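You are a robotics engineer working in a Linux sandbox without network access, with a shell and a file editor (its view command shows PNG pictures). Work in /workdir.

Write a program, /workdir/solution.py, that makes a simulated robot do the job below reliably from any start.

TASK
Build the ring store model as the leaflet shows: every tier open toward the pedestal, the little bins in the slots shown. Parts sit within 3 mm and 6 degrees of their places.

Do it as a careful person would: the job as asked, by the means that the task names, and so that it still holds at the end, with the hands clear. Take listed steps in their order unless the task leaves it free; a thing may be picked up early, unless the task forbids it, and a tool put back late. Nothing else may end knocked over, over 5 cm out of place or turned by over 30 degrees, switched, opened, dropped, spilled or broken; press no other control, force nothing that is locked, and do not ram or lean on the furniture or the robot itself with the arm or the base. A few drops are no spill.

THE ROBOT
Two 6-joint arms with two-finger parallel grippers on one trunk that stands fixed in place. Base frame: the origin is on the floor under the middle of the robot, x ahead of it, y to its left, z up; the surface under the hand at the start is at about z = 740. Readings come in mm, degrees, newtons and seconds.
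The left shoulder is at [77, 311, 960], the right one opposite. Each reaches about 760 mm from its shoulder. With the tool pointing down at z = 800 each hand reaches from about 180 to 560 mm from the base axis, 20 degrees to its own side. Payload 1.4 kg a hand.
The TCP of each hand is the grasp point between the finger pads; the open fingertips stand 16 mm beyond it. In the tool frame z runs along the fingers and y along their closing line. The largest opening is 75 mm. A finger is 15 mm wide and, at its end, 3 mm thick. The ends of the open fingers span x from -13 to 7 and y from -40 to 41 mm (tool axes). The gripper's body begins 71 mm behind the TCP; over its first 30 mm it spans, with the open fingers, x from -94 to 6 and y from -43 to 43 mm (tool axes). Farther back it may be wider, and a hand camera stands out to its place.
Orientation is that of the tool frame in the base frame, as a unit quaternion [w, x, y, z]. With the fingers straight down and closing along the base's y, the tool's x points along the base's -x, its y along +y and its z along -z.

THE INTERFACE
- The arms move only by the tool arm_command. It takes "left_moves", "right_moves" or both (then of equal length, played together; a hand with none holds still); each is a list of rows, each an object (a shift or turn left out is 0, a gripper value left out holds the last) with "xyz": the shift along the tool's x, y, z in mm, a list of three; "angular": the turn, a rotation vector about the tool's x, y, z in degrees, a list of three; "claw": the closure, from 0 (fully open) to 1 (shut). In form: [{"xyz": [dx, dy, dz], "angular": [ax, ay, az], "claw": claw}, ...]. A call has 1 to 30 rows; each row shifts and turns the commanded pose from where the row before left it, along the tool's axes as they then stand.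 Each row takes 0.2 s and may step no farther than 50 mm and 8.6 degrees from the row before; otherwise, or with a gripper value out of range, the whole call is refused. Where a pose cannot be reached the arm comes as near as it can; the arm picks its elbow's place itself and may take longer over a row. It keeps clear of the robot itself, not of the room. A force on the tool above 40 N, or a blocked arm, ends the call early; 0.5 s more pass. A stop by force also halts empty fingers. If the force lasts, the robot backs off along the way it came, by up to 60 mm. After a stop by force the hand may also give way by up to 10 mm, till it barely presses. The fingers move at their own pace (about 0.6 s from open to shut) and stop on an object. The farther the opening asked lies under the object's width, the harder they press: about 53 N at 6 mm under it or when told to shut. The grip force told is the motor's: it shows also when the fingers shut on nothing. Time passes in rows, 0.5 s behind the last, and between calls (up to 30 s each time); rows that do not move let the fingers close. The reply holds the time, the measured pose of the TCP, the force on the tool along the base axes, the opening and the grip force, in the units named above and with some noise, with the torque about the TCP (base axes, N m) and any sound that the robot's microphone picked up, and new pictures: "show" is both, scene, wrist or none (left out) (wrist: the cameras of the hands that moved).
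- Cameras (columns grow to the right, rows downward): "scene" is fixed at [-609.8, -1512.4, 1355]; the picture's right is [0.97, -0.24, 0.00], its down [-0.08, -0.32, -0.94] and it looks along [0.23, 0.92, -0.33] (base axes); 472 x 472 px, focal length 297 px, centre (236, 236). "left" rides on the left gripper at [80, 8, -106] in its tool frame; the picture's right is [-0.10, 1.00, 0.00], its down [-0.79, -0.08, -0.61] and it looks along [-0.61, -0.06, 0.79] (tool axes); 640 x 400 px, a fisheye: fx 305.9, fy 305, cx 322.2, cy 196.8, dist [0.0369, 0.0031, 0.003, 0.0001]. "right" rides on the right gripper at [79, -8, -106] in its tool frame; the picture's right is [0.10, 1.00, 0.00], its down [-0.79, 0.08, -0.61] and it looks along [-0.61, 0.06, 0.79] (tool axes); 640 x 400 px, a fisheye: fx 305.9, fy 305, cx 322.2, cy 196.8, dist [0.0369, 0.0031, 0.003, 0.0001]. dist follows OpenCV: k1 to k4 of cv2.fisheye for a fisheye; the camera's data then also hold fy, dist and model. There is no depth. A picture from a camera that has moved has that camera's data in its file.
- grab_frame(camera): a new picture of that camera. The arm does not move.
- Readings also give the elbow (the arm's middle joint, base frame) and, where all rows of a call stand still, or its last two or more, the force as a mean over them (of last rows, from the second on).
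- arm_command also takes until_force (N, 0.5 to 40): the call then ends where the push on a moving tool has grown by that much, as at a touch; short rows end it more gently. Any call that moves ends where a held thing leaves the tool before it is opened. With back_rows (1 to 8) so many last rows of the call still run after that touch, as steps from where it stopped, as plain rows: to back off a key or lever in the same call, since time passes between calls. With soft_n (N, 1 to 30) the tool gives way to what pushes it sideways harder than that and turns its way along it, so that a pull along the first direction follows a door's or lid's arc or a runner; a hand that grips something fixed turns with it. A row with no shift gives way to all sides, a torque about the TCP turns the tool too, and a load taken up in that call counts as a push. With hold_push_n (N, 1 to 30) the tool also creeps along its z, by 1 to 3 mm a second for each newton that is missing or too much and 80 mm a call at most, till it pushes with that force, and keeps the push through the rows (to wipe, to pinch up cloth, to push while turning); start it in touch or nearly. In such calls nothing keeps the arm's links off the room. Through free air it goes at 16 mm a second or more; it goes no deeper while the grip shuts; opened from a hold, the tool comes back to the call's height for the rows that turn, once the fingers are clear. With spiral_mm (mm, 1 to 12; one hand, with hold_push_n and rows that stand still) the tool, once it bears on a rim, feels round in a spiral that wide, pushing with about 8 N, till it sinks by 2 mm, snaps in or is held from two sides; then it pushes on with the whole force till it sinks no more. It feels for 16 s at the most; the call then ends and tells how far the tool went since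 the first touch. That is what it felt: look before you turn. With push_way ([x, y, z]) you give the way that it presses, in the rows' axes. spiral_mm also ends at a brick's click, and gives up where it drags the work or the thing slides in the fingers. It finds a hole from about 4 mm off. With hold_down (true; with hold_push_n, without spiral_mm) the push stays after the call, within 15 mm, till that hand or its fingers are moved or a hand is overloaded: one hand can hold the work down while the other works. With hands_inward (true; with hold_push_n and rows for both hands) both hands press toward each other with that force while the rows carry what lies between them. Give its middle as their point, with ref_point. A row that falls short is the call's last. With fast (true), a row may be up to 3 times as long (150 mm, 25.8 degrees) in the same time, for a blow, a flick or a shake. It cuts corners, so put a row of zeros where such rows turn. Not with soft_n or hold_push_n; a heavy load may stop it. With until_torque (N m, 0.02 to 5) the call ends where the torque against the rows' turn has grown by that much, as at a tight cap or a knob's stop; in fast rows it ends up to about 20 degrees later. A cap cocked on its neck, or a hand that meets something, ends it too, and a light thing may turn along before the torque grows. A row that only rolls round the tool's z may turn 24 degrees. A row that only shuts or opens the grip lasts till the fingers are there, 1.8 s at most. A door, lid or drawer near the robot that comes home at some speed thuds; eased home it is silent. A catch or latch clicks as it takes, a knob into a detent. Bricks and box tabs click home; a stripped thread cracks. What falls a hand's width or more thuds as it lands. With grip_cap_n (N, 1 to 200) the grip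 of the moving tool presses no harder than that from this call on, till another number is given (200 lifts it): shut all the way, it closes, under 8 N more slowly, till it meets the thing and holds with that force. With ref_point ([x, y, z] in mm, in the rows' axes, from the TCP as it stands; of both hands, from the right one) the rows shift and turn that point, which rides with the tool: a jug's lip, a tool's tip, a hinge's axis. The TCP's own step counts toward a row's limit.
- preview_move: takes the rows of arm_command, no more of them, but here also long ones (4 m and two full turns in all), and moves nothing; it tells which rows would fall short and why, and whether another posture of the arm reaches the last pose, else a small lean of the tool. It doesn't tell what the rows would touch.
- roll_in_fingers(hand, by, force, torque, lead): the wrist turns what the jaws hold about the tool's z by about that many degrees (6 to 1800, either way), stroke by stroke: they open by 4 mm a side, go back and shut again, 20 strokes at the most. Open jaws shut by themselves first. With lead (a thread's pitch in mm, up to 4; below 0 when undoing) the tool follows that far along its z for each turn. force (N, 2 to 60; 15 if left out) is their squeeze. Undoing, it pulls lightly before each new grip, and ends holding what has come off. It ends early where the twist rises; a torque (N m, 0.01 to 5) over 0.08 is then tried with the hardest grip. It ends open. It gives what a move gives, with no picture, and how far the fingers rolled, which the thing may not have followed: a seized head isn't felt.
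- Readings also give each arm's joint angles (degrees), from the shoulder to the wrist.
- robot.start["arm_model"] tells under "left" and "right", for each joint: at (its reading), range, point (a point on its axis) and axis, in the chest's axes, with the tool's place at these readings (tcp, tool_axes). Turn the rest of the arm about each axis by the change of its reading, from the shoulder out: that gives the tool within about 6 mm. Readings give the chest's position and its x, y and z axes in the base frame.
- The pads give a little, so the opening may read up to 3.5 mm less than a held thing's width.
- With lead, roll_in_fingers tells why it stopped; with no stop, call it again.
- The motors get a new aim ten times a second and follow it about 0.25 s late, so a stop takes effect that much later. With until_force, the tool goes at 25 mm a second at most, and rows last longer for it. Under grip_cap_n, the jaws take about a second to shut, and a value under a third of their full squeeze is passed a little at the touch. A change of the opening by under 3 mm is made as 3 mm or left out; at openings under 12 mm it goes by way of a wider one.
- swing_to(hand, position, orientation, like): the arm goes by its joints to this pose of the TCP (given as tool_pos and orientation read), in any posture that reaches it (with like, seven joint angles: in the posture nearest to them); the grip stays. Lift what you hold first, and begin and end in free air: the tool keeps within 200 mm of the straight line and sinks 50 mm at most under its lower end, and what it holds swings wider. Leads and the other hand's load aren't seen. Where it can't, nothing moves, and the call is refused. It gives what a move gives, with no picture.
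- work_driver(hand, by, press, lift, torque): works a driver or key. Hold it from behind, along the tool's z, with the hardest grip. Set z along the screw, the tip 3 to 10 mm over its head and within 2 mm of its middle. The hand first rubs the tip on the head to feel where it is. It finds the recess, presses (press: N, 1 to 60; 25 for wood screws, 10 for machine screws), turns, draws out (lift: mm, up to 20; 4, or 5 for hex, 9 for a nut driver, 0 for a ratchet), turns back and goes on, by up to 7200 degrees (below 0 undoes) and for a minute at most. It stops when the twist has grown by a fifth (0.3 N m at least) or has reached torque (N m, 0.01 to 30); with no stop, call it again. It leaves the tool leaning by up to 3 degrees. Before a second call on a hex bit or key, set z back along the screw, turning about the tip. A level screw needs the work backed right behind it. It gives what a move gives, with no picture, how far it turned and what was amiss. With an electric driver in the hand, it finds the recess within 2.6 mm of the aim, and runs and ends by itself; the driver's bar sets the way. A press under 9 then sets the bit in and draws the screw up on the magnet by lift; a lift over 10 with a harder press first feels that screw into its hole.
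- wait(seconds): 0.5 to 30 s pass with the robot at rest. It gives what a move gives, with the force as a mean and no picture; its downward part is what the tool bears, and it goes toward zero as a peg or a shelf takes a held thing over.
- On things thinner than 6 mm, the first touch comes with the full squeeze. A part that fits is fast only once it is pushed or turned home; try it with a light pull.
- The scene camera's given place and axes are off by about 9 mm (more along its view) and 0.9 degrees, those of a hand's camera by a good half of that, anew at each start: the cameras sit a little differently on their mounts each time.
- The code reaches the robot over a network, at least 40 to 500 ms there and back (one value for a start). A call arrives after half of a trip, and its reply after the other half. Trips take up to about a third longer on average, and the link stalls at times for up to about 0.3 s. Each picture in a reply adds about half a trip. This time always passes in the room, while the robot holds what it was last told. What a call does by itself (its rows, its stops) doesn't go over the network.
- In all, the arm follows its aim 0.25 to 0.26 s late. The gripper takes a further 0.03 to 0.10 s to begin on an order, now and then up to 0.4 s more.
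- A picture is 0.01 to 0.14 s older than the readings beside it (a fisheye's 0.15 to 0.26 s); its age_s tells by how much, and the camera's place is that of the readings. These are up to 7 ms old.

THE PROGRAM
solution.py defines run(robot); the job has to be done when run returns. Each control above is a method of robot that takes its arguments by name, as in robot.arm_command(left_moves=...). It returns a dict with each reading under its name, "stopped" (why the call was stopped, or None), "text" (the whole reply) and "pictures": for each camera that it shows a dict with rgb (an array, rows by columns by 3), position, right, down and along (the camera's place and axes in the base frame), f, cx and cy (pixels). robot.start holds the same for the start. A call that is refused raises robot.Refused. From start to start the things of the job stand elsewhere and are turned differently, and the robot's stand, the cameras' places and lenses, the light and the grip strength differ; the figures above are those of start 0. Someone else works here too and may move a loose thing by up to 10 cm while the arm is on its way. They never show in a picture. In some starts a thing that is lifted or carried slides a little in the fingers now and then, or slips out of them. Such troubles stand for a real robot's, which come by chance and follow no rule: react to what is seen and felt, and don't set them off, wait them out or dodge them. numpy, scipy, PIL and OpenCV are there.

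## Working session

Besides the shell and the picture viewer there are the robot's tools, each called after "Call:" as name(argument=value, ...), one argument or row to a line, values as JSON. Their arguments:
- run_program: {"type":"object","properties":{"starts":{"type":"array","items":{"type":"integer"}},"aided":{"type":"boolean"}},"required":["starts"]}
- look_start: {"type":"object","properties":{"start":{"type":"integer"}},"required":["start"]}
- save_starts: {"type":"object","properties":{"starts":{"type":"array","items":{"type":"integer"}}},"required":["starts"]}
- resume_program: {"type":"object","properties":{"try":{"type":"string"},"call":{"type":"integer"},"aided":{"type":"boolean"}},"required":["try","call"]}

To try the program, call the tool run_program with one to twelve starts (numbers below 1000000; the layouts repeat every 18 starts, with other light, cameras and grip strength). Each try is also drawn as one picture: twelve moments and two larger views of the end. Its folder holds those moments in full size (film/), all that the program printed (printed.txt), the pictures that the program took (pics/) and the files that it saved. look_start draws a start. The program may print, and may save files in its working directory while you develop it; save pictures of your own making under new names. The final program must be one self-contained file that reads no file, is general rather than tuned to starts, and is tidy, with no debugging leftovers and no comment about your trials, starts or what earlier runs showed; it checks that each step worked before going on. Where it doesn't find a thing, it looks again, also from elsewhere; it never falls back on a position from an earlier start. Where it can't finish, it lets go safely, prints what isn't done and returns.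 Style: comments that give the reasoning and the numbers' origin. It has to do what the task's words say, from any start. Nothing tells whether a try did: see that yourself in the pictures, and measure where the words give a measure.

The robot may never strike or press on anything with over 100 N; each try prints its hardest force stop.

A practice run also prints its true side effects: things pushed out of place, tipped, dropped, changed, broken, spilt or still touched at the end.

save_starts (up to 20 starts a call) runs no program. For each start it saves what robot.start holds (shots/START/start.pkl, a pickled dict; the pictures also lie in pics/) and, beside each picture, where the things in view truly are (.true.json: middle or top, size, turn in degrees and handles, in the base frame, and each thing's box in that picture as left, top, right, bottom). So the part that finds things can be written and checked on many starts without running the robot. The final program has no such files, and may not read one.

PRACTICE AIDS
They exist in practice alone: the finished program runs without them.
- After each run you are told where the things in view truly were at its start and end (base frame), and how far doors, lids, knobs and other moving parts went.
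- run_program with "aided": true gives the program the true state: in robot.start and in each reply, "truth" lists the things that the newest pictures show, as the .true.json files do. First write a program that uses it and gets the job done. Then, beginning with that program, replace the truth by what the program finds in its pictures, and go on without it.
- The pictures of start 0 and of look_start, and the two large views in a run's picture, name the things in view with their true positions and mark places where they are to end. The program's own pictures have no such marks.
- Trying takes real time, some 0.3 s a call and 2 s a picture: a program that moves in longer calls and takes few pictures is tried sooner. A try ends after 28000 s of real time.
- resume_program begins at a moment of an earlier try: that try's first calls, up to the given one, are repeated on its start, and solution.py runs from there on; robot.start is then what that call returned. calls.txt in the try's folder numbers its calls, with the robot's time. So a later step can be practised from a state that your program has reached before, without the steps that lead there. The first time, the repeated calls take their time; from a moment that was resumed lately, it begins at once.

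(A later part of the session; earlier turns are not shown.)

```bash
cd /workdir; cat src/10_geom.py src/20_models.py
```

```text
from collections import namedtuple
from contextlib import contextmanager
from copy import copy
from functools import lru_cache
from itertools import product

import cv2
import numpy as np
from scipy.optimize import least_squares
from scipy.spatial import ConvexHull
from scipy.spatial.transform import Rotation

# ---------------------------------------------------------------------------
# Poses (4 x 4 matrices; mm and degrees throughout)
# ---------------------------------------------------------------------------

RAD = np.pi / 180


def rot(axis, angle):
    """Pose that turns about the x, y or z axis (0, 1, 2); for several angles, a stack of poses."""
    c, s = np.cos(angle * RAD), np.sin(angle * RAD)
    i, j = (axis + 1) % 3, (axis + 2) % 3
    T = np.zeros(np.shape(angle) + (4, 4))
    T[..., axis, axis] = T[..., 3, 3] = 1
    T[..., i, i], T[..., i, j], T[..., j, i], T[..., j, j] = c, -s, s, c
    return T


def shift(x, y, z):
    T = np.eye(4)
    T[:3, 3] = x, y, z
    return T


def raised(T, height):
    return shift(0, 0, height) @ T


def upright(x, y, z, yaw):
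    return shift(x, y, z) @ rot(2, yaw)


def from_vector(v):
    """Pose from a shift (first three) and a rotation vector (last three)."""
    T = shift(*v[:3])
    T[:3, :3] = cv2.Rodrigues(np.asarray(v[3:], float) * RAD)[0]
    return T


def to_vector(T):
    return np.r_[T[:3, 3], Rotation.from_matrix(T[:3, :3]).as_rotvec(degrees=True)]


inverse = np.linalg.inv


def apply(T, points):
    if T.ndim > 2:
        return points @ T[..., :3, :3].swapaxes(-1, -2) + T[..., None, :3, 3]
    return np.asarray(points) @ T[:3, :3].T + T[:3, 3]


def gap(a, b):
    return np.linalg.norm(a[:2, 3] - b[:2, 3])


def yaw_of(T):
    return np.arctan2(T[1, 0] - T[0, 1], T[0, 0] + T[1, 1]) / RAD


def levelled(T, z):
    return upright(*T[:2, 3], z, yaw_of(T))


def tilt_of(T):
    return np.arccos(np.clip(T[2, 2], -1, 1)) / RAD


def wrap(angle, period=360):
    return (angle + period / 2) % period - period / 2


def unit(v):
    return v / (np.linalg.norm(v, axis=-1, keepdims=True) + 1e-12)


# ---------------------------------------------------------------------------
# Shapes: unions of convex solids, each given by its corners
# ---------------------------------------------------------------------------

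def box(x0, x1, y0, y1, z0, z1):
    return np.array([[x, y, z] for x in (x0, x1) for y in (y0, y1) for z in (z0, z1)], float)


def ring(radius, z, x=0.0, y=0.0, sides=16):
    a = (np.arange(sides) + 0.5) * 2 * np.pi / sides
    return np.stack([x + radius * np.cos(a), y + radius * np.sin(a), np.full(sides, float(z))], 1)


def cylinder(radius, z0, z1, x=0.0, y=0.0, sides=16):
    return np.vstack([ring(radius, z0, x, y, sides), ring(radius, z1, x, y, sides)])


STEP, ROUND, YELLOW, BLUE = range(4)


class Shape:
    """Convex solids, with points sampled along the edges that a picture can show.

    An edge is a STEP in brightness, a ROUND side that shows only as an outline,
    the middle of a printed YELLOW line, or the outline of a BLUE thing.
    `prints` are (kind, from, to, normal) of lines drawn on a face.
    """

    def __init__(self, solids, prints=(), spacing=2.0, blue=False):
        self.solids = solids
        self.take_measure()
        planes, edges = [], []
        for corners in solids:
            hull = ConvexHull(corners)
            planes.append(np.unique(hull.equations.round(4), axis=0))
            normals = hull.equations[:, :3]
            for i, others in enumerate(hull.neighbors):
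                for k, j in enumerate(others):
                    bend = normals[i] @ normals[j]
                    if i < j and bend < 0.999:
                        a, b = corners[np.delete(hull.simplices[i], k)]
                        kind = BLUE if blue else ROUND if bend > 0.68 else STEP
                        edges.append((kind, a, b, normals[i], normals[j]))
        self.planes = np.vstack(planes)
        ends = np.cumsum([0] + [len(p) for p in planes])
        self.faces = [slice(a, b) for a, b in zip(ends, ends[1:])]      # each solid's rows of the planes
        edges += [(kind, np.array(a, float), np.array(b, float), n, n) for kind, a, b, n in prints]
        rows = []
        for kind, a, b, n1, n2 in edges:
            count = max(1, int(round(np.linalg.norm(b - a) / spacing)))
            for t in (np.arange(count) + 0.5) / count:
                rows.append(np.r_[a + t * (b - a), unit(b - a), n1, n2, kind])
        rows = np.array(rows)
        p, n1, n2 = rows[:, :3], rows[:, 6:9], rows[:, 9:12]
        # Where another solid continues a face, the edge between them does not show.
        bend = np.sum(n1 * n2, 1, keepdims=True)
        over1 = self.depth(p + 0.05 * n1 - 0.2 * unit(n2 - bend * n1)) < 0
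        over2 = self.depth(p + 0.05 * n2 - 0.2 * unit(n1 - bend * n2)) < 0
        beyond = self.depth(p + 0.1 * (n1 + n2)) < 0
        crease = beyond & (over1 != over2)
        keep = crease | ~(over1 | over2 | beyond)
        n1[crease & over1] = n2[crease & over1]
        n2[crease & over2] = n1[crease & over2]
        self.points, self.tangents = p[keep], rows[keep, 3:6]
        self.normals1, self.normals2 = n1[keep], n2[keep]
        self.kinds = rows[keep, 12].astype(int)

    def placed(self, T):
        """The same shape in another frame."""
        shape = copy(self)
        shape.solids = [apply(T, corners) for corners in self.solids]
        shape.planes, shape.points = self.planes @ inverse(T), apply(T, self.points)
        shape.tangents, shape.normals1, shape.normals2 = (
            v @ T[:3, :3].T for v in (self.tangents, self.normals1, self.normals2))
        shape.take_measure()
        return shape

    def take_measure(self):
        self.corners = np.vstack(self.solids)
        self.low, self.high = self.corners.min(0), self.corners.max(0)
        self.centre = (self.low + self.high) / 2
        self.radius = np.linalg.norm(self.corners - self.centre, axis=1).max()

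    def depth(self, points):
        """How far points lie outside the shape (a lower bound); below 0 inside."""
        heights = self.planes[:, :3] @ points.T + self.planes[:, 3:]
        return np.min([heights[i].max(0) for i in self.faces], 0)

    def showing(self, eye):
        """Indices of the edge points that show from eye, and the way out of the shape at each."""
        view = unit(eye - self.points)
        facing1, facing2 = np.sum(view * self.normals1, 1), np.sum(view * self.normals2, 1)
        outline = (self.kinds == ROUND) | (self.kinds == BLUE)
        i = np.flatnonzero(np.where(outline, facing1 * facing2 < 0, np.maximum(facing1, facing2) > 0.03))
        outward = unit(self.normals1[i] + self.normals2[i])
        lifted = self.points[i] + 0.25 * outward
        # A blue outline must not have more blue behind it either.
        keep = ~self.hides(eye, lifted + 80 * (self.kinds[i, None] == BLUE) * unit(lifted - eye))
        return i[keep], outward[keep]

    def hides(self, eye, points, margin=0.0):
        """Which points lie behind the shape (grown by margin) as seen from eye."""
        rays, middle = points - eye, self.centre - eye
        lengths, reach = np.einsum("ij,ij->i", rays, rays), rays @ middle
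        along = (reach / lengths).clip(0, 1)
        near = middle @ middle - along * (2 * reach - along * lengths) < (self.radius + margin) ** 2
        hidden = np.zeros(len(points), bool)
        if near.any():
            slope = (self.planes[:, :3] @ rays[near].T).astype(np.float32)
            height = (self.planes[:, :3] @ eye + self.planes[:, 3] - margin).astype(np.float32)[:, None]
            slope[slope == 0] = 1e-9
            t = -height / slope
            enter, leave = np.where(slope < 0, t, 0), np.where(slope > 0, t, 1)
            hidden[near] = np.any([enter[i].max(0, initial=0) < leave[i].min(0, initial=1) for i in self.faces], 0)
        return hidden


# ---------------------------------------------------------------------------
# The kit. All sizes were measured from close-up pictures of the parts.
# Each part's origin is the middle of its underside; +y is its back.
# ---------------------------------------------------------------------------

TABLE_Z, PLATE_Z = 740.0, 754.0     # the tops of the table and of the base plate, where the base has its origin
RING = shift(0, -72, 0)         # centre of the ring, where the pedestal stands
TOWER_ANGLES = (35, 0, -35)     # left, middle and right tower as seen from the pedestal
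TOWER_RADIUS = 147.1
TIER_HEIGHT = 39.0
STUDS = [(x, y) for x in (-24.5, 24.5) for y in (-17.6, 17.6)]
BIN_IN_TIER = shift(0, -9.7, 2.5)    # as in the leaflet's view from above: flush with the rails' front
SIGN_PLACE = shift(91.65, -75.3, 0)
STICKER = (-127.5, -61.1, -100.2, -33.8)    # the BIN PLAN: left, right, bottom, top
STICKER_COLUMNS, STICKER_ROWS = (-113.5, -94.3, -75.1), (-89.0, -72.8, -56.5)
UP = np.array([0.0, 0.0, 1.0])


def tower_place(tower, level):
    return RING @ rot(2, TOWER_ANGLES[tower]) @ shift(0, TOWER_RADIUS, level * TIER_HEIGHT)


Place = namedtuple("Place", "name kind pose")


def leaflet_steps(bin_plan):
    """The leaflet's steps in their order; each is a list of places on the base for one kind of part."""
    towers, steps = ("left", "middle", "right"), []
    for level in range(3):
        for kind, wanted, within in (("tier", [True] * 3, np.eye(4)), ("bin", bin_plan[level], BIN_IN_TIER)):
            steps.append([Place(f"{kind} {level + 1} of the {towers[t]} tower", kind, tower_place(t, level) @ within)
                          for t in range(3) if wanted[t]])
    rest = {"beam": RING @ shift(0, 164.7, 3 * TIER_HEIGHT), "sign": SIGN_PLACE, "pedestal": RING,
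            "figure": raised(RING, 48.4)}
    return steps + [[Place(kind, kind, pose)] for kind, pose in rest.items()]


def loop(kind, corners, trim=0.0):
    """Printed lines round a polygon on a face that looks up."""
    pairs = zip(np.roll(corners, 1, axis=0), corners)
    return [(kind, a + trim * (b - a), b + trim * (a - b), UP) for a, b in pairs]


def base_shape():
    solids = [box(-140, 140, -110, 110, TABLE_Z - PLATE_Z, 0), apply(RING, cylinder(3, 0, 8, sides=12))]
    solids += [apply(SIGN_PLACE, cylinder(2, 0, 4.5, x, sides=12)) for x in (-20, 20)]
    prints = loop(YELLOW, apply(RING, ring(25.2, 0, sides=48)))
    for tower in range(3):
        T = tower_place(tower, 0)
        solids += [apply(T, cylinder(2, 0, 4.5, x, y, 12)) for x, y in STUDS]
        footprint = [[-33.1, -39.7, 0], [33.1, -39.7, 0], [33.1, 26.5, 0], [-33.1, 26.5, 0]]
        prints += loop(YELLOW, apply(T, footprint), 0.05)
    x0, x1, y0, y1 = STICKER
    prints += loop(STEP, np.array([[x0, y0, 0.4], [x1, y0, 0.4], [x1, y1, 0.4], [x0, y1, 0.4]]))
    return Shape(solids, prints, 3.0)


def tier_shape():
    top = TIER_HEIGHT
    solids = [box(-20, 20, 18.2, 22.1, 15.8, 23.6), box(-20, 20, 18.1, 22.1, 0, 2.5)]
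    for x, y in STUDS:
        solids.append(box(x - 4.5, x + 4.5, y - 4.5, y + 4.5, 0, top))
        solids.append(np.vstack([cylinder(2.05, top, top + 3.5, x, y, 10), ring(1.1, top + 5.1, x, y, 10)]))
    for side in (-1, 1):
        brace = [[24.5 + i * 1.2, y, z + k * 2.6] for i in (-1, 1) for k in (-1, 1)
                 for y, z in ((-13.1, 7.8), (13.1, 33.5))]
        for solid in (box(20.2, 28.8, -13.1, 13.1, top - 4.8, top), box(20.3, 28.7, -13.1, 13.1, 0, 4.2),
                      np.array(brace), box(7.2, 20, -33.9, 18.1, 0, 2.5)):
            solids.append(solid * [side, 1, 1])
    return Shape(solids, spacing=1.8)


def bin_shape():
    def rounded(a, b, z):
        return [[i * x, k * y, z] for i in (-1, 1) for k in (-1, 1) for x, y in ((a, b - 2.3), (a - 2.3, b))]
    mouth = np.array([[-15.9, -25.3, 30.2], [15.9, -25.3, 30.2], [15.9, 25.3, 30.2], [-15.9, 25.3, 30.2]])
    return Shape([np.array(rounded(14.7, 24.2, 0) + rounded(18, 27.3, 28.3)),
                  np.array(rounded(18.6, 28, 28.3) + rounded(18.6, 28, 30.2))], loop(STEP, mouth, 0.06), 1.5, blue=True)


def beam_shape():
    """Three straight pieces over the towers' backs, and two that join them."""
    def end(angle, x):
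        return apply(shift(0, -164.7, 0) @ rot(2, angle), [[x, r, z] for r in (160.2, 169.2) for z in (0, 18)])
    ends = [end(angle, x) for angle in TOWER_ANGLES for x in (-29.1, 29.1)]
    return Shape([np.vstack(pair) for pair in zip(ends, ends[1:])], spacing=2.5)


def sign_shape():
    stripe = [(STEP, [-29.5, side * 2.4, z], [29.5, side * 2.4, z], np.array([0.0, side, 0.0]))
              for side in (-1, 1) for z in (10.6, 18.2)]
    return Shape([box(-29.6, 29.6, -8.9, 8.9, 0, 6.6), box(-29.6, 29.6, -2.4, 2.4, 6.6, 48.2)], stripe, 1.5)


def pedestal_shape():
    steps = ((20, 0, 2.5), (10.8, 2.5, 44.4), (15.6, 44.4, 48.4))
    return Shape([cylinder(*step, sides=24) for step in steps] + [cylinder(2.9, 48.4, 55, sides=12)])


def figure_shape():
    """The little model arm; it reaches out along +y."""
    def roller(radius, half_width, at):
        return cylinder(radius, -half_width, half_width, *at)[:, [2, 0, 1]]

    def link(half_width, half_depth, a, b):
        across = half_depth * unit(b - a)[::-1] * [-1, 1]
        return np.array([[x, *(e + k * across)] for x in (-half_width, half_width) for e in (a, b) for k in (-1, 1)])

    shoulder, elbow, wrist = np.array([[2, 25.5], [-11.9, 66.8], [23.7, 75.1]])
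    return Shape([cylinder(14.8, 0, 7.4), cylinder(12.4, 7.4, 21), roller(8.8, 8.8, shoulder),
                  link(7, 4.8, shoulder, elbow), roller(7.9, 8.9, elbow), link(6.7, 3.5, elbow, wrist),
                  roller(5.4, 8.9, wrist), box(-7.6, 7.6, 18.9, 28.3, 60.5, 75)])


def leaflet_shape():
    """An A3 sheet that leans back by 30 degrees, away from the robot; its grid and dark panel show well."""
    lean = rot(1, 30) @ rot(2, -90) @ rot(0, 90)
    lines = loop(STEP, np.array([[109, 13, 0], [198, 13, 0], [198, 82, 0], [109, 82, 0]]))
    lines += [(STEP, [x, 9, 0], [x, 274, 0], UP) for x in (-101, 0, 101)]
    lines += [(STEP, [-200, y, 0], [200, y, 0], UP) for y in (98, 186)]
    prints = [(kind, apply(lean, a), apply(lean, b), lean[:3, 2]) for kind, a, b, _ in lines]
    return Shape([apply(lean, box(-212, 212, 0, 301, -1, 0))], prints, 6.0)


SHAPES = {"leaflet": leaflet_shape(), "base": base_shape(), "tier": tier_shape(), "bin": bin_shape(), "beam": beam_shape(),
          "sign": sign_shape(), "pedestal": pedestal_shape(), "figure": figure_shape()}
SYMMETRY = {"bin": 180, "sign": 180, "pedestal": 1}       # turns that make no difference

# A part that falls may come to rest on another side; lying so, it counts as a kind of its own.
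DOWN = {"on its left": (-1, 0, 0), "on its right": (1, 0, 0), "on its front": (0, -1, 0), "on its back": (0, 1, 0),
        "upside down": (0, 0, 1)}
FALLS = {"tier": list(DOWN), "bin": ["on its left", "on its back", "upside down"], "sign": ["on its left", "on its back"],
         "pedestal": ["on its back"], "figure": list(DOWN)[:4]}
Rest = namedtuple("Rest", "part pose")       # which part a kind is, and that part's pose in the kind's frame


def resting(shape, down):
    """The pose of a shape that lies on whichever face about this way down leaves its middle lowest."""
    faces = ConvexHull(shape.corners).equations
    faces = faces[faces[:, :3] @ down > 0.9]
    normal = faces[np.argmax(faces @ np.r_[shape.centre, 1]), :3]
    axis = np.cross(normal, -UP) + [1e-6, 0, 0]
    T = from_vector(np.r_[0, 0, 0, unit(axis) * np.arccos(-normal[2]) / RAD])
    lying = shape.placed(T)
    return shift(*-lying.centre[:2], -lying.low[2]) @ T


RESTS = {kind: Rest(kind, np.eye(4)) for kind in SHAPES}
RESTS.update({f"{part} {side}": Rest(part, resting(SHAPES[part], DOWN[side])) for part in FALLS for side in FALLS[part]})
SHAPES = {kind: SHAPES[rest.part].placed(rest.pose) for kind, rest in RESTS.items()}
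KINDS = {part: [kind for kind, rest in RESTS.items() if rest.part == part] for part, _ in RESTS.values()}

# A finger in the tool frame, in cuts from its tip up: z, camera-side x, far x, thickness.
FINGER_CUTS = np.array([[16, 5, -7.2, 3.4], [-5, 5.7, -23.7, 6.3], [-30, 8.6, -39, 12.9], [-58, 11, -70, 22.6]])


@lru_cache(maxsize=64)
def finger_shape(opening):
    cuts = [np.array([[near, 0, z], [near - 1, thick, z], [far, 0, z], [far, thick / 2, z]])
            for z, near, far, thick in FINGER_CUTS]
    return Shape([(np.vstack(pair) + [0, opening / 2, 0]) * [1, side, 1]
                  for side in (-1, 1) for pair in zip(cuts, cuts[1:])], spacing=1.5)
```

```bash
cd /workdir; cat src/30_vision.py
```

```text
# ---------------------------------------------------------------------------
# Pictures, and fitting the shapes' edges to them
# ---------------------------------------------------------------------------

# Weights of red, green and blue that bring out each colour and leave grey at zero.
TINTS = {"blue": (-0.5, -0.5, 1), "orange": (1, -0.8, -0.2), "yellow": (-0.7, 1.7, -1)}


class Picture:
    """A hand camera's fisheye picture, with the arm's state when it was taken."""

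    def __init__(self, arm):
        data = arm.reply["pictures"][arm.name]
        self.arm, self.q, self.lag = arm, arm.q, arm.aim - arm.q
        self.pose = arm.camera_pose(self.q, self.lag, arm.errors)
        self.cover = [finger_shape(round(arm.width)), HAND_BODY]
        self.maps = {}
        self.focal = np.array([data["f"], data["fy"]])
        self.centre = np.array([data["cx"], data["cy"]])
        self.dist = np.asarray(data["dist"])
        self.rgb = cv2.GaussianBlur(np.asarray(data["rgb"], np.float32), (0, 0), 0.6)
        # Most of a picture is plain, so the smaller steps between neighbours measure its grain.
        steps = np.diff(cv2.blur(self.rgb[:200, 100:-100], (1, 3)), axis=1)
        self.grain = max(np.percentile(np.sqrt((steps ** 2).mean(2)), 35), 0.3)

    @property
    def hand(self):
        return self.pose @ inverse(self.arm.eye)

    def bulge(self, angle):
        a, (k1, k2, k3, k4) = angle * angle, self.dist
        return 1 + a * (k1 + a * (k2 + a * (k3 + a * k4)))

    def project(self, points):
        seen = apply(inverse(self.pose), points)
        off = np.hypot(seen[..., 0], seen[..., 1]) + 1e-9
        angle = np.arctan2(off, seen[..., 2])
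        return self.centre + self.focal * seen[..., :2] * (angle * self.bulge(angle) / off)[..., None]

    def inside(self, pixels):
        height, width = self.rgb.shape[:2]
        u, v = pixels[..., 0], pixels[..., 1]
        # The lens's circle of 345 px cuts off the corners.
        return ((u > 4) & (u < width - 5) & (v > 4) & (v < height - 5)
                & (np.linalg.norm(pixels - self.centre, axis=-1) < 335))

    def sample(self, pixels):
        pixels = pixels.astype(np.float32)
        return cv2.remap(self.rgb, pixels[..., 0], pixels[..., 1], cv2.INTER_LINEAR, borderMode=cv2.BORDER_REPLICATE)

    def shows(self, points, others=()):
        """Which points lie in the picture and behind neither the hand nor the others."""
        shown = self.inside(self.project(points))
        if not shown.any():
            return shown
        # Only things near the bundle of rays need a closer look.
        eye, middle = self.pose[:3, 3], points[shown].mean(0)
        spread, way = np.linalg.norm(points[shown] - middle, axis=1).max(), middle - eye
        for shape, T in [*((shape, self.hand) for shape in self.cover), *others]:
            to = apply(T, shape.centre) - eye
            off = to - way * min(max(to @ way / (way @ way), 0), 1)
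            if off @ off > (spread + shape.radius) ** 2:
                continue
            back = inverse(T)
            shown[shown] = ~shape.hides(apply(back, eye), apply(back, points[shown]), 0.6)
        return shown

    def lines(self, tint, blur):
        """The picture's edges in one tint, as vectors at twice their angle, so that clutter cancels when blurred."""
        if (tint, blur) not in self.maps:
            light = self.rgb.mean(2) + 10
            if tint == "grey":
                shade, faint = np.log(light), 0.02
            else:
                shade, faint = self.rgb @ np.float32(TINTS[tint]) / light, 0.03
                shade = (shade - np.median(shade) - 0.05).clip(0)
            shade = cv2.GaussianBlur(shade, (0, 0), 0.7)
            down, right = np.gradient(shade)
            noise = self.grain / cv2.blur(light, (9, 9))
            vectors = np.dstack([down * down - right * right, -2 * down * right])
            vectors /= (down * down + right * right + faint ** 2 + noise ** 2)[..., None]
            self.maps[tint, blur] = cv2.GaussianBlur(vectors, (0, 0), blur)
        return self.maps[tint, blur]


class Edges:
    """The edge points of placed shapes (pairs of shape and pose) that a picture should show."""

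    def __init__(self, picture, items, others=()):
        found = []
        for n, (shape, T) in enumerate(items):
            i, outward = shape.showing(apply(inverse(T), picture.pose[:3, 3]))
            keep = picture.shows(apply(T, shape.points[i] + 0.25 * outward), [*items[:n], *items[n + 1:], *others])
            i, R = i[keep], T[:3, :3].T
            found.append((apply(T, shape.points[i]), shape.tangents[i] @ R, outward[keep] @ R, shape.kinds[i]))
        self.picture = picture
        self.points, self.tangents, outward, self.kinds = map(np.concatenate, zip(*found))
        self.pixels = picture.project(self.points)
        self.along = unit(picture.project(self.points + 0.2 * self.tangents) - self.pixels)
        across = self.along[:, ::-1] * [-1, 1]
        out = np.sum((picture.project(self.points + 0.2 * outward) - self.pixels) * across, 1)
        self.across = across * np.where(out < 0, -1, 1)[:, None]

    def __len__(self):
        return len(self.points)

    def peaks(self, reach):
        """Across each edge point, every half pixel within reach: where an edge lies and how strong it is."""
        offsets = np.arange(-reach - 2.5, reach + 2.6, 0.5)
        line = self.pixels[:, None] + offsets[None, :, None] * self.across[:, None]
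        profile = sum(self.picture.sample(line + a * self.along[:, None]) for a in (-1.5, 0, 1.5)) / 3
        step = profile[:, 5:-3] - profile[:, 3:-5]
        y = profile @ np.float32([0.7, 0.7, -1.1])
        ridge = (y[:, 3:-5] + y[:, 4:-4] + y[:, 5:-3]) / 3 - (y[:, :-8] + y[:, 8:]) / 2
        kinds = self.kinds[:, None]
        strength = np.where(kinds == YELLOW, ridge, np.where(kinds == BLUE, (step[..., 0] - step[..., 2]) / 2,
                                                             np.sqrt((step * step).mean(2)))).clip(0)
        a, b, c = strength[:, :-2], strength[:, 1:-1], strength[:, 2:]
        peak = (b > a) & (b >= c)
        where = offsets[5:-5] + np.where(peak, 0.25 * (a - c) / np.minimum(a - 2 * b + c, -1e-6), 0)
        b = np.where(peak, b, 0)
        # A peak counts as far as it stands out of the grain and compares with the strongest near it.
        worth = b ** 2 / (b ** 2 + (4 * self.picture.grain) ** 2) * np.sqrt(b / (b.max(1, keepdims=True) + 1e-6))
        return where, worth

    def slopes(self, frame):
        """Pixels across each edge per mm and degree that the shapes move in the frame's axes."""
        G = np.stack([np.sum((self.picture.project(self.points + 0.05 * axis) - self.pixels) * self.across, 1)
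                      for axis in frame[:3, :3].T], 1) / 0.05
        return np.hstack([G, np.cross(apply(inverse(frame), self.points), G) * RAD])


Fit = namedtuple("Fit", "move score count information")


def track(picture, items, others, frame, slack, reaches=(6, 3, 2)):
    """Moves the items as one body onto the picture's edges.

    `slack` is how far they may be off (mm and degrees, in the frame's axes).
    The score is the share of their edge points that the picture confirms.
    """
    prior = np.diag(1 / np.asarray(slack, float) ** 2)
    x, move = np.zeros(6), np.eye(4)
    for reach in reaches:
        edges = Edges(picture, [(shape, move @ T) for shape, T in items], others)
        if len(edges) < 12:
            return Fit(np.eye(4), 0.0, 0, np.zeros((6, 6)))
        where, worth = edges.peaks(reach)
        J, step = edges.slopes(frame @ shift(*x[:3])), np.zeros(6)
        for width in np.geomspace(reach / 2, max(reach / 5, 0.6), 8):
            miss = where - (J @ step)[:, None]
            share = worth * np.exp(-0.5 * (miss / width) ** 2)
            total = share.sum(1)
            miss = (share * miss).sum(1) / (total + 1e-9)
            weight = total / (total + 0.15) / (2 * width) ** 2
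            information = (J.T * weight) @ J
            step += np.linalg.solve(information + prior, (J.T * weight) @ miss - prior @ (x + step))
        x += step
        move = frame @ from_vector(x) @ inverse(frame)
    return Fit(move, float(np.mean(total / (total + 0.15))), len(edges), information)


def search(picture, items, others, frame, spans, steps):
    """The best move of the items on a grid of small shifts and turns; tracking alone can lock onto a wrong edge."""
    edges = Edges(picture, items, others)
    if len(edges) < 12:
        return np.eye(4), 0.0
    grid = np.stack(np.meshgrid(*[np.arange(-a, a + 1e-6, b) for a, b in zip(spans, steps)]), -1).reshape(-1, 6)
    some = slice(None, None, 1 + len(edges) // 250)
    offsets = grid.astype(np.float32) @ edges.slopes(frame)[some].T.astype(np.float32)
    reach = int(min(np.abs(offsets).max() + 3, 45))
    worth = edges.peaks(reach)[1][some].astype(np.float32)
    table = np.minimum(6 * cv2.GaussianBlur(worth, (0, 0), 2.4, sigmaY=0.01), 1)
    table -= 0.5 * table.mean(1, keepdims=True)
    columns = np.clip(np.rint((offsets + reach) * 2).astype(int), 0, table.shape[1] - 1)
    scores = table[np.arange(len(table)), columns].mean(1)
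    return frame @ from_vector(grid[scores.argmax()]) @ inverse(frame), float(scores.max())
```

```bash
cd /workdir; cat src/40_arm.py
```

```text
# ---------------------------------------------------------------------------
# The arms
# ---------------------------------------------------------------------------

# Link lengths and joint ranges are those of robot.start["arm_model"]; its third joint is fixed.
SIDES = {"left": 1, "right": -1}
UPPER_ARM, FOREARM, FOREARM_BEND = 264.0, np.hypot(245, 60), np.arctan2(60, 245) / RAD
JOINT_LOW = np.array([-148, -88, 2, -88, 2, -118.0])
JOINT_HIGH = np.array([173, 118, 175, 88, 178, 118.0])
WRIST_TO_TCP = np.array([44, 0, 166.3])
CAMERA_MOUNTS = {"left": from_vector([79.39, 8.05, -106.06, -28.47, -31.33, 91.73]),
                 "right": from_vector([79.48, -7.88, -107.52, -30.59, -27.7, 81.06])}
OPEN = 75.0
# Degrees by which friction keeps each joint behind its command (measured in free air).
FRICTION_LAG = np.array([0.3, 1.2, 0.75, 0.65, 0.57, 0.6])
RUN_IN = np.array([0.6, 1.2, 1.2, 1.2, 0.8, 0.8])       # degrees of travel after which a joint slides steadily
SHOULDER = np.eye(6)[1]
HAND_BODY = Shape([box(-102, 13, -63, 63, -95, -54)], spacing=50)


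def arm_frames(side, q):
    """Poses of the elbow, the wrist and the tool at these joint angles (or at each of a stack)."""
    q = np.moveaxis(q, -1, 0)
    shoulder = shift(60, 300 * side, 960) @ rot(2, -side * q[0]) @ shift(20, 0, 0) @ rot(1, q[1])
    elbow = shoulder @ shift(0, 0, UPPER_ARM) @ rot(1, q[2] - 90)
    wrist = elbow @ shift(245, 0, 60) @ rot(1, q[3])
    flange = wrist @ shift(74, 0, 0) @ rot(2, side * (q[4] - 90)) @ rot(0, -side * q[5]) @ rot(1, 90)
    return elbow, wrist, flange @ shift(*WRIST_TO_TCP)


def tool_pose(side, q):
    return arm_frames(side, q)[2]


def joint_angles(side, T):
    """Joint angles (elbow up) for one tool pose or a stack of them; NaN out of reach."""
    R = T[..., :3, :3]
    x, y, z = np.moveaxis(T[..., :3, 3] - R @ WRIST_TO_TCP - [60, 300 * side, 960], -1, 0)
    turn = np.arctan2(y, x)
    c, s = np.cos(turn), np.sin(turn)

    def in_arm_plane(v):
        return c * v[..., 0] + s * v[..., 1], c * v[..., 1] - s * v[..., 0], v[..., 2]

    (zx, zy, zz), (_, yy, _), (_, xy, _) = (in_arm_plane(R[..., :, k]) for k in (2, 1, 0))
    dip, swing, roll = np.arctan2(-zz, zx), np.arcsin(np.clip(zy, -1, 1)), np.arctan2(xy, yy)
    out, up = np.hypot(x, y) - 20 - 74 * np.cos(dip), z + 74 * np.sin(dip)
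    span = np.hypot(out, up)
    with np.errstate(invalid="ignore"):
        elbow = np.arccos((UPPER_ARM ** 2 + FOREARM ** 2 - span ** 2) / (2 * UPPER_ARM * FOREARM))
        rise = np.arccos((UPPER_ARM ** 2 + span ** 2 - FOREARM ** 2) / (2 * UPPER_ARM * span))
    q1, q2 = 90 - (np.arctan2(up, out) + rise) / RAD, 180 - elbow / RAD + FOREARM_BEND
    return np.stack([-side * turn / RAD, q1, q2, dip / RAD - q1 - q2 + 90, 90 + side * swing / RAD,
                     -side * roll / RAD], -1)


def joint_room(q):
    """Degrees left to the nearest joint limit; the stretched elbow counts as one, 20 degrees early."""
    room = np.minimum(q - JOINT_LOW, JOINT_HIGH - q).min(-1)
    return np.nan_to_num(np.minimum(room, q[..., 2] - FOREARM_BEND - 20), nan=-99)


def hand_down(yaw, pitch=0.0, roll=0.0):
    """Fingers down, the camera on the side opposite to yaw; a pitch swings the camera down."""
    return rot(2, yaw) @ rot(1, -pitch) @ rot(0, roll) @ rot(1, 180)


class Setback(Exception):
    """A step went wrong in a way that another try may mend."""


class Failed(Exception):
    """The job cannot be finished."""


class Arm:
    """One arm, with a model of where its hand truly is.

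    `errors` holds the joints' zero offsets (6), the share of a joint's lag behind
    its command that the link lags again (6), the camera's mount (6) and the
    shoulder's seat (6). `eye` is the camera's pose as seen from the fingers.
    """

    def __init__(self, robot, name):
        self.robot, self.name, self.side = robot, name, SIDES[name]
        self.errors = np.zeros(24)
        self.eye = CAMERA_MOUNTS[name]
        self.sag = np.zeros(6)      # the part of each joint's lag that is the same both ways
        self.way = np.ones(6)       # the direction in which each joint ended the last run-in
        self.load = self.grasp = self.held = None       # the thing in the fingers, and its pose in the hand's frame
        self.read(robot.start)
        self.aim = self.q.copy()

    def read(self, reply):
        # Joint angles come in tenths of a degree; the tool's place, in tenths of a mm, refines them.
        q = np.delete(np.array(reply[self.name + "_joint angles"], float), 2)
        place = tool_pose(self.side, q)[:3, 3]
        J = np.array([tool_pose(self.side, q + 0.01 * e)[:3, 3] - place for e in np.eye(6)]).T / 0.01
        miss = reply[self.name + "_tool_pos"] - place
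        self.q = q + J.T @ np.linalg.solve(J @ J.T + 4 * np.eye(3), miss)
        self.width = reply[self.name + "_gripper_width"]
        self.force = np.array(reply[self.name + "_contact_force"])
        self.reply = reply

    def seat(self, errors):
        middle = shift(60, 300 * self.side, 920)
        return middle @ from_vector(errors[18:]) @ inverse(middle)

    def camera_pose(self, q, lag, errors):
        tool = tool_pose(self.side, q + errors[:6] + errors[6:12] * lag)
        return self.seat(errors) @ tool @ CAMERA_MOUNTS[self.name] @ from_vector(errors[12:18])

    def hand_at(self, q):
        return self.camera_pose(q, 0, self.errors) @ inverse(self.eye)

    @property
    def links(self):
        """The joint readings that would put the links where they are if no joint lagged."""
        return self.q + self.errors[6:12] * (self.aim - self.q)

    @property
    def hand(self):
        return self.hand_at(self.links)

    def joints_for(self, hand):
        """Readings at which the hand truly has this pose (or each of a stack)."""
        mount = CAMERA_MOUNTS[self.name] @ from_vector(self.errors[12:18])
        tool = inverse(self.seat(self.errors)) @ hand @ self.eye @ inverse(mount)
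        return joint_angles(self.side, tool) - self.errors[:6]

    def command(self, aims, opening=None, look=False, **options):
        """Sends the arm through these joint aims, a row each; `look` takes a picture at the end."""
        rows, last = [], tool_pose(self.side, self.aim)
        for aim in aims:
            pose = tool_pose(self.side, aim)
            step = to_vector(inverse(last) @ pose)
            rows.append({"xyz": step[:3].tolist(), "angular": step[3:].tolist()})
            last = pose
        if opening is not None:
            rows[0]["claw"] = float(np.clip(1 - opening / OPEN, 0, 1))
        # A picture is up to 0.26 s old, so the arm first stands still for two rows.
        rows += [{"xyz": [0, 0, 0]}] * 2 * look
        for i in range(0, len(rows), 30):
            if look and i + 30 >= len(rows):
                options["show"] = "wrist"
            self.read(self.robot.arm_command(**{self.name + "_moves": rows[i:i + 30]}, **options))
            if self.reply["stopped"] or "out of reach" in self.reply["text"]:
                why = self.reply["stopped"] or "a pose was out of reach"
                self.swing(self.q)
                raise Setback(f"the {self.name} arm fell short: {why}")
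        self.aim = np.array(aims[-1])
        return Picture(self) if look else None

    def swing(self, q):
        """Rows count from the commanded pose, which is not known at the start or after a stop; a swing sets it."""
        T = tool_pose(self.side, q)
        x, y, z, w = Rotation.from_matrix(T[:3, :3]).as_quat()
        self.aim = q.copy()
        self.read(self.robot.swing_to(hand=self.name, position=T[:3, 3].tolist(), orientation=[w, x, y, z],
                                      like=np.insert(self.q, 2, 0).tolist()))

    def grip(self, opening, **options):
        return self.command([self.aim], opening, **options)

    def lead(self, way):
        """How far ahead of each link its joint must be commanded to keep it moving this way."""
        return (self.sag + way * FRICTION_LAG) * (1 - self.errors[6:12])

    def leading(self, path, pace):
        """Aims along a path of joint readings at `pace` mm a row, each joint's command leading by its lag."""
        aims, q, aim = [], self.links, self.aim
        for goal in path:
            step = np.abs(goal - q)
            reach = np.linalg.norm(tool_pose(self.side, goal)[:3, 3] - tool_pose(self.side, q)[:3, 3])
            count = int(np.ceil(max(reach / pace, step.sum() / (0.25 * pace + 1), step.max() / (0.12 * pace + 1), 1)))
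            lead = np.where(step > 0.03, self.lead(np.sign(goal - q)), aim - q)
            aims += [q + (goal - q) * (k + 1) / count + lead for k in range(count)]
            q, aim = goal, aims[-1]
        return aims

    def follow(self, path, pace=40.0, **options):
        return self.command(self.split(self.leading(path, pace)), **options)

    def split(self, aims):
        """Adds aims wherever a row would pass the limits of 50 mm and 8.6 degrees."""
        out, last = [], self.aim
        for aim in aims:
            step = to_vector(inverse(tool_pose(self.side, last)) @ tool_pose(self.side, aim))
            count = int(max(np.linalg.norm(step[:3]) / 46, np.linalg.norm(step[3:]) / 8)) + 1
            out += [last + (aim - last) * (k + 1) / count for k in range(count)]
            last = aim
        return out

    def sunk(self, q, depth):
        """Joint readings at which the shoulder alone has taken the hand down by so many mm."""
        return q + SHOULDER * depth / (self.hand_at(q) - self.hand_at(q + SHOULDER))[2, 3]

    def column(self, hand, rise, step):
        """Joint readings from a hand pose straight up; where the arm's reach ends, the shoulder alone goes on."""
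        heights, step = np.linspace(0, rise, int(np.ceil(abs(rise) / step)) + 1, retstep=True)
        path = self.joints_for(np.array([raised(hand, height) for height in heights]))
        if joint_room(path[0]) < -8:
            raise Setback(f"the {self.name} arm does not reach there")
        straight = np.logical_and.accumulate(joint_room(path) > 0).sum()
        for i in range(max(straight, 1), len(path)):
            path[i] = self.sunk(path[i - 1], -step)
        return path

    def lift(self, rise, **options):
        return self.follow(self.column(self.hand, rise, 8)[1:], 8, **options)

    def run_in(self, goal, rise, **options):
        """Comes down to a pose from `rise` mm above it.

        Friction makes a joint's resting place depend on the side it came from, so
        every joint is first taken back far enough to arrive from a known side.
        """
        path = self.column(goal, rise, 4)[::-1]
        travel = path[-1] - path[0]
        self.way = np.where(np.abs(travel) > 0.25, np.sign(travel), self.way)
        self.way[1] = 1     # the shoulder always arrives sinking, so that going back lifts the hand
        back = self.way * np.maximum(RUN_IN - self.way * travel, 0)
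        path -= back * np.linspace(1, -0.5, len(path)).clip(0)[:, None]
        aims = self.leading([path[0]], 15.0)[:-1] + [path[0] + self.lead(-self.way)] * 2
        return self.command(self.split(aims + list(path + self.lead(self.way))), **options)

    def line_up(self, goal, rise, within):
        """Runs in to a pose in free air until the joint readings put the hand within so many mm of it sideways."""
        for attempt in range(6):
            self.run_in(goal, 14 if attempt else rise)
            # The joints stick and slip, so that a later reading counts only in part.
            self.sag += (0.5 if attempt else 0.8) * (self.aim - self.q - self.sag - self.way * FRICTION_LAG)
            high = self.hand[2, 3] - goal[2, 3]
            aside = gap(self.hand_at(self.sunk(self.links, high)), goal)
            if aside < within * (1 + attempt / 6) and abs(high) < 4:
                return

    def go_on(self, step, rows, **options):
        """Moves the joints on from a run-in. They keep their lead, so those that stand still are not jolted."""
        return self.command(self.split([self.aim + step * (k + 1) / rows for k in range(rows)]), **options)

    def lower(self, depth, **options):
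        """Goes straight down from a run-in, as nearly as the shoulder can without turning back."""
        step = self.joints_for(raised(self.hand, -depth)) - self.links
        step[1] = max(step[1], 0)
        step *= depth / (self.hand - self.hand_at(self.links + step))[2, 3]
        return self.go_on(step, int(depth / 5) + 1, **options)

    def sink(self, depth, **options):
        """Goes down from a run-in by the shoulder alone: along an arc, but one that friction cannot alter."""
        return self.go_on(self.sunk(self.links, depth) - self.links, int(depth / 3) + 1, **options)
```

```bash
cd /workdir; cat src/50_find.py
```

```text
# ---------------------------------------------------------------------------
# Finding things on the table
# ---------------------------------------------------------------------------

# For each kind: the tint in which it stands out, the grid (mm) and the turns that are tried.
Looks = namedtuple("Looks", "tint step yaws least")
LOOKS = {"base": Looks("yellow", 12, np.arange(0, 360, 6), 0.25),
         "leaflet": Looks("grey", 6, np.arange(-15, 15.1, 1.5), 0.35),
         "bin": Looks("blue", 5, np.arange(0, 180, 12), 0.45),
         "beam": Looks("orange", 10, np.arange(0, 360, 6), 0.42),
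         "figure": Looks("orange", 5, np.arange(0, 360, 12), 0.28),
         "tier": Looks("grey", 4, np.arange(0, 360, 9), 0.25),
         "sign": Looks("grey", 4, np.arange(0, 180, 9), 0.45),
         "pedestal": Looks("grey", 3, np.zeros(1), 0.35)}
LOOKS = {kind: LOOKS.get(kind) or LOOKS[rest.part]._replace(yaws=np.arange(0, 360, 9)) for kind, rest in RESTS.items()}


@lru_cache(maxsize=None)
def outlines(kind, elevation):
    """For views from every 10 degrees round a shape: 90 of the edge points that show."""
    shape, rows = SHAPES[kind], []
    for azimuth in range(0, 360, 10):
        i = shape.showing(shape.centre + (rot(2, azimuth) @ rot(1, -elevation))[:3, 0] * 300)[0]
        if kind == "base":
            i = i[shape.kinds[i] == YELLOW]
        rows.append(i[np.linspace(0, len(i) - 1, 90).astype(int)] if len(i) else np.zeros(90, int))
    return np.array(rows)


def sweep(picture, kind, spots, yaws):
    """How well the picture's edges fit the kind standing at each spot and turned by each yaw."""
    shape, looks, eye = SHAPES[kind], LOOKS[kind], picture.pose[:3, 3]
    lines = picture.lines(looks.tint, 0.4 * looks.step)
    turns = np.array([rot(2, yaw)[:3, :3].T for yaw in yaws])
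    scores = np.zeros((len(spots), len(yaws)))
    # Within a tile of 10 by 10 spots, the picture of each point moves in proportion.
    tiles = np.unique((spots - spots.min(0)) // (10 * looks.step), axis=0, return_inverse=True)[1].ravel()
    for tile in range(tiles.max() + 1):
        middle = spots[tiles == tile].mean(0)
        x, y, z = unit(eye - middle - [0, 0, shape.centre[2]])
        views = outlines(kind, 15 * round(np.arcsin(z) / RAD / 15))
        i = views[np.rint((np.arctan2(y, x) / RAD - yaws) / 10).astype(int) % 36]
        points = shape.points[i] @ turns + middle
        pixels = picture.project(points)
        u, v = np.moveaxis(unit(picture.project(points + shape.tangents[i] @ turns) - pixels), -1, 0)
        expected = np.stack([u * u - v * v, 2 * u * v], -1)
        # Edges along the commonest direction and the rest must both fit, else the table's edge would do.
        along = np.sum(expected * unit(expected.mean(1, keepdims=True)), -1, keepdims=True) > 0
        weights = [expected * part / (part.sum(1, keepdims=True) + 1) for part in (along, ~along)]
        weights = np.stack(weights, -1).reshape(len(yaws), -1, 2).astype(np.float32)
        slopes = np.stack([picture.project(points + axis) - pixels for axis in np.eye(3)[:2]]).reshape(2, -1)
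        where = (spots[tiles == tile] - middle)[:, :2].astype(np.float32) @ slopes.astype(np.float32)
        where += pixels.ravel().astype(np.float32)
        found = cv2.remap(lines, where.reshape(len(where), -1, 2), None, cv2.INTER_NEAREST)
        both = found.reshape(len(where), len(yaws), -1).transpose(1, 0, 2) @ weights
        scores[tiles == tile] = np.sqrt(both.clip(0).prod(-1)).T
    return scores


def grid(low, high, step, z):
    x, y = np.meshgrid(*[np.arange(a, b + 1e-6, step) for a, b in zip(low, high)])
    return np.stack([x.ravel(), y.ravel(), np.full(x.size, z)], 1)


def guesses(picture, kind, spots, yaws, count):
    """The best distinct poses of a sweep, with their scores."""
    scores, found = sweep(picture, kind, spots, yaws), []
    step, period = LOOKS[kind].step, SYMMETRY.get(kind, 360)
    for _ in range(count):
        i, j = np.unravel_index(scores.argmax(), scores.shape)
        found.append((scores[i, j], upright(*spots[i], yaws[j])))
        near = np.linalg.norm(spots - spots[i], axis=1) < 4.5 * step
        scores[np.ix_(near, np.abs(wrap(yaws - yaws[j], period)) < 25)] = -1
    return found


def match(picture, kind, pose, others):
    """How well edges of the right direction lie where the thing should show them: 0 in clutter, 1 at best."""
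    edges = Edges(picture, [(SHAPES[kind], pose)], others)
    if len(edges) < 12:
        return 0.0
    lines = picture.lines("grey" if RESTS[kind].part in ("base", "figure") else LOOKS[kind].tint, 0.7)
    found = cv2.remap(lines, edges.pixels[None].astype(np.float32), None, cv2.INTER_LINEAR)[0]
    u, v = edges.along.T
    return float(np.mean(found[:, 0] * (u * u - v * v) + found[:, 1] * 2 * u * v))


class Sighting:
    """A thing fitted to one picture, starting within `off` mm of where it is."""

    def __init__(self, picture, kind, pose, others=(), off=5.0):
        shape, middle = SHAPES[kind], shift(*SHAPES[kind].centre)
        turn = 0.01 if kind == "pedestal" else off / shape.radius / RAD
        # Far off, it is the camera that is not yet calibrated. A fallen part may lie aslant.
        reaches, tilt = (20, 14, 9, 6, 4, 3, 2), 4 if off > 15 else 0.5 if kind == RESTS[kind].part else 3
        if off <= 15:
            spans, steps = (off, off, off / 2, 0, 0, turn), (off / 4, off / 4, off / 2, 1, 1, turn / 2)
            pose = search(picture, [(shape, pose)], others, pose @ middle, spans, steps)[0] @ pose
            reaches = (4, 3, 2)
        fit = track(picture, [(shape, pose)], others, pose @ middle, (off, off, off, tilt, tilt, turn), reaches)
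        self.picture, self.score, self.count = picture, fit.score, fit.count
        self.match = match(picture, kind, fit.move @ pose, others)
        self.seen = inverse(picture.pose) @ fit.move @ pose
        # Besides the fit's own doubt: the arm's model holds to 0.7 mm and 0.2 degrees, and
        # a shape that is 0.4 mm too large or small seems nearer or farther.
        depth = apply(inverse(self.seen @ middle), [0, 0, 0]) * 0.4 / shape.radius
        doubt = np.linalg.inv(fit.information + 1e-4 * np.eye(6)) + np.diag([0.5] * 3 + [0.04] * 3)
        doubt[:3, :3] += np.outer(depth, depth)
        self.weight = np.linalg.cholesky(np.linalg.inv(doubt)).T

    @property
    def pose(self):
        return self.picture.pose @ self.seen


class Thing:
    """A part, the base or the leaflet.

    `place` is where on the model it has been built in; `failed` lists the arms
    and grasps that went wrong; `lost` says that it has to be looked for again.
    """

    def __init__(self, kind, pose, sightings=()):
        self.kind, self.pose, self.sightings = kind, pose, list(sightings)
        self.place, self.failed, self.lost = None, [], False

    @property
    def shape(self):
        return SHAPES[self.kind]

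    @property
    def part(self):
        return RESTS[self.kind].part

    @property
    def loose(self):
        return self.place is None and self.kind not in ("base", "leaflet")

    @property
    def item(self):
        return self.shape, self.pose

    @property
    def match(self):
        """The sightings' mean match; a thing that few pictures confirm counts for less."""
        return sum(s.match for s in self.sightings) / (len(self.sightings) + 0.2)


# How far the entries of Arm.errors are expected to be off.
ERROR_SIZES = np.array([3.0] * 6 + [0.4] * 6 + [8.0] * 3 + [1.2] * 3 + [8.0] * 3 + [0.8] * 3)


def calibrate(arms, things, pictures):
    """Finds the arms' errors and the things' places that best explain all sightings of upright things."""
    owners, sightings = zip(*[(n, s) for n, thing in enumerate(things) for s in thing.sightings])
    cameras = [pictures.index(s.picture) for s in sightings]
    middles = np.array([shift(*things[n].shape.centre) for n in owners])
    seen = np.array([s.seen for s in sightings]) @ middles
    weights = np.array([s.weight for s in sightings])

    @lru_cache(maxsize=8)
    def camera_poses(errors):
        errors = np.reshape(errors, (-1, 24))
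        return np.array([p.arm.camera_pose(p.q, p.lag, errors[arms.index(p.arm)]) for p in pictures])

    def places(x):
        return np.array([upright(a, b, t.pose[2, 3], yaw) for t, (a, b, yaw) in zip(things, x[48:].reshape(-1, 3))])

    def misses(x):
        E = inverse(places(x)[list(owners)] @ middles) @ camera_poses(tuple(x[:48]))[cameras] @ seen
        turn = (E[:, [2, 0, 1], [1, 2, 0]] - E[:, [1, 2, 0], [2, 0, 1]]) / 2 / RAD
        miss = np.einsum("nij,nj->ni", weights, np.hstack([E[:, :3, 3], turn]))
        # A sighting that misses by far is a wrong fit; it must not pull in proportion.
        miss /= (1 + np.sum(miss ** 2, 1, keepdims=True) / 16) ** 0.3
        return np.r_[miss.ravel(), x[:48] / np.tile(ERROR_SIZES, 2)]

    start = np.r_[arms[0].errors, arms[1].errors, np.ravel([[*t.pose[:2, 3], yaw_of(t.pose)] for t in things])]
    x = least_squares(misses, start, method="lm", ftol=1e-4, x_scale="jac").x
    arms[0].errors, arms[1].errors = x[:24], x[24:48]
    for thing, pose in zip(things, places(x)):
        thing.pose = pose
    for picture, pose in zip(pictures, camera_poses(tuple(x[:48]))):
        picture.pose = pose
    return misses(x)[:-48].reshape(-1, 6)


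def sight_base(picture, built=()):
    """The base in a picture whose camera may be off by several degrees, or None. `built` is in the base's frame."""
    found = guesses(picture, "base", grid((260, -360), (660, 360), 12, PLATE_Z), LOOKS["base"].yaws, 3)
    sightings = [Sighting(picture, "base", pose, [(shape, pose @ T) for shape, T in built], 20)
                 for score, pose in found if score > 0.06]
    best = max(sightings, key=lambda s: s.score, default=None)
    # Right fits score 0.7 or more; a fit that is one tower off gets about 0.55.
    return best if best and best.score > 0.67 and best.count > 300 else None


def alike(kind, a, b, within):
    return gap(a, b) < 1.5 * within and abs(wrap(yaw_of(a) - yaw_of(b), SYMMETRY.get(kind, 360))) < 14


def clear_view(picture, kind, points, others=()):
    """Which points the picture shows from near enough and from well above; the leaflet is large and upright."""
    rays = picture.pose[:3, 3] - points
    good = (np.linalg.norm(rays, axis=1) < 550) & (unit(rays)[:, 2] > 0.4) | (kind == "leaflet")
    good[good] = picture.shows(points[good], others)
    return good


def sight_all(pictures, kind, pose, others, off):
    """Sightings of a thing in the (at most four) pictures that show the most of it, the nearest first."""
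    shape = SHAPES[kind]
    points = apply(pose, shape.points[::len(shape.points) // 40])
    ranked = sorted(((clear_view(p, kind, points, others).mean(), np.linalg.norm(p.pose[:3, 3] - pose[:3, 3]), n)
                     for n, p in enumerate(pictures)), key=lambda view: -view[0] ** 2 / view[1])
    return [Sighting(pictures[n], kind, pose, others, off) for share, _, n in ranked[:4] if share > 0.4]


def free_spots(spots, kind, known):
    """Spots where a thing of this kind could stand without running into a known one."""
    shape = SHAPES[kind]
    room = 0 if kind == "beam" else 0.8 * np.minimum(-shape.low, shape.high)[:2].min()
    for thing in known:
        local = apply(inverse(thing.pose), spots)
        outside = np.maximum(thing.shape.low - local, local - thing.shape.high)[:, :2].max(1)
        if thing.kind == "base" and (np.abs(local[:, 2]) < 1).all():
            spots = spots[outside < 0]
        elif thing.kind != "beam":
            spots = spots[outside > room]
    return spots


def candidates(kind, count, pictures, known, area):
    """Things of a kind that the pictures may show at these spots; there are at most `count` real ones."""
    shape, looks, others, proposals = SHAPES[kind], LOOKS[kind], [thing.item for thing in known], []
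    # Each spot is tried in the four nearest pictures that show it.
    middles = area + shape.centre * UP
    ranges = np.array([np.where(clear_view(p, kind, middles), np.linalg.norm(middles - p.pose[:3, 3], axis=1), np.inf)
                       for p in pictures])
    for picture, near in zip(pictures, np.isfinite(ranges) & (ranges <= np.sort(ranges, 0)[:4][-1])):
        spots = area[near]
        # Only spots with edges about them are worth a sweep.
        busy = cv2.blur(np.linalg.norm(picture.lines(looks.tint, 0.4 * looks.step), axis=2), (41, 41))
        u, v = picture.project(spots + shape.centre * UP).astype(int).T
        spots = spots[busy[v, u] > (0.05 if looks.tint == "grey" else 0.01)]
        if len(spots):
            proposals += [(*guess, picture) for guess in guesses(picture, kind, spots, looks.yaws, 3 * count + 2)]
    tried, found = [], []
    for _, pose, picture in sorted(proposals, key=lambda proposal: -proposal[0]):
        if len(tried) < 20 + 10 * count and not any(alike(kind, pose, other, looks.step) for other in tried):
            tried.append(pose)
            first = Sighting(picture, kind, pose, others, 1.2 * looks.step)
            if first.match > 0.8 * looks.least and not any(alike(kind, first.pose, t.pose, 6) for t in found):
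                # A tier looks much the same when turned half round, so both ways compete.
                for turn in (0, 180) if kind == "tier" else (0,):
                    found.append(Thing(kind, levelled(first.pose @ rot(2, turn), pose[2, 3])))
                    found[-1].sightings = sight_all(pictures, kind, found[-1].pose, others, 6) or [first][turn:]
    return found


def find(kinds, count, pictures, known, low, high, levels=(TABLE_Z,)):
    """Up to `count` more things of these kinds between two corners of the table."""
    found, best = [], []
    for kind, level in product(kinds, levels):
        area = free_spots(grid(low, high, LOOKS[kind].step, level), kind, known)
        if len(area):
            found += candidates(kind, count, pictures, known, area)
    for thing in sorted(found, key=lambda thing: -thing.match):
        apart = all(gap(thing.pose, other.pose) > 1.1 * thing.shape.radius for other in best)
        if len(best) < count and thing.match > LOOKS[thing.kind].least and apart:
            best.append(thing)
    return best


def calibrate_eye(arm, pictures):
    """Finds where the fingers stand before the camera; only they stay sharp in the median of the pictures."""
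    picture = copy(pictures[0])
    picture.rgb, picture.cover = np.median([p.rgb for p in pictures], 0), []
    picture.grain /= 2
    fingers, hand = finger_shape(round(OPEN)), picture.hand
    body = [(Shape([box(-102, 16, -70, 70, -95, -45)], spacing=50), hand)]
    hand = search(picture, [(fingers, hand)], body, hand, (12, 10, 12, 0, 0, 0), (1.5, 1, 1.5, 1, 1, 1))[0] @ hand
    fit = track(picture, [(fingers, hand)], body, hand, (3, 3, 3, 0.25, 0.25, 0.25), (4, 3, 2))
    arm.eye = inverse(fit.move @ hand) @ picture.pose
    return fit.score


def read_bin_plan(sightings):
    """The sticker's blue squares by level and tower, or None if no picture shows them all."""
    squares = np.array([[x, y, 0] for y in STICKER_ROWS for x in STICKER_COLUMNS])
    shades = []
    for sighting in sightings:
        points = apply(sighting.pose, squares)
        if clear_view(sighting.picture, "base", points).all():
            rgb = sighting.picture.sample(sighting.picture.project(points)[None])[0]
            shades.append(rgb @ TINTS["blue"] / (rgb.mean(1) + 10))
    # Blue squares have a shade of 0.7 or more, white ones stay under 0.15 in any light.
    return (np.median(shades, 0) > 0.35).reshape(3, 3) if shades else None
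```

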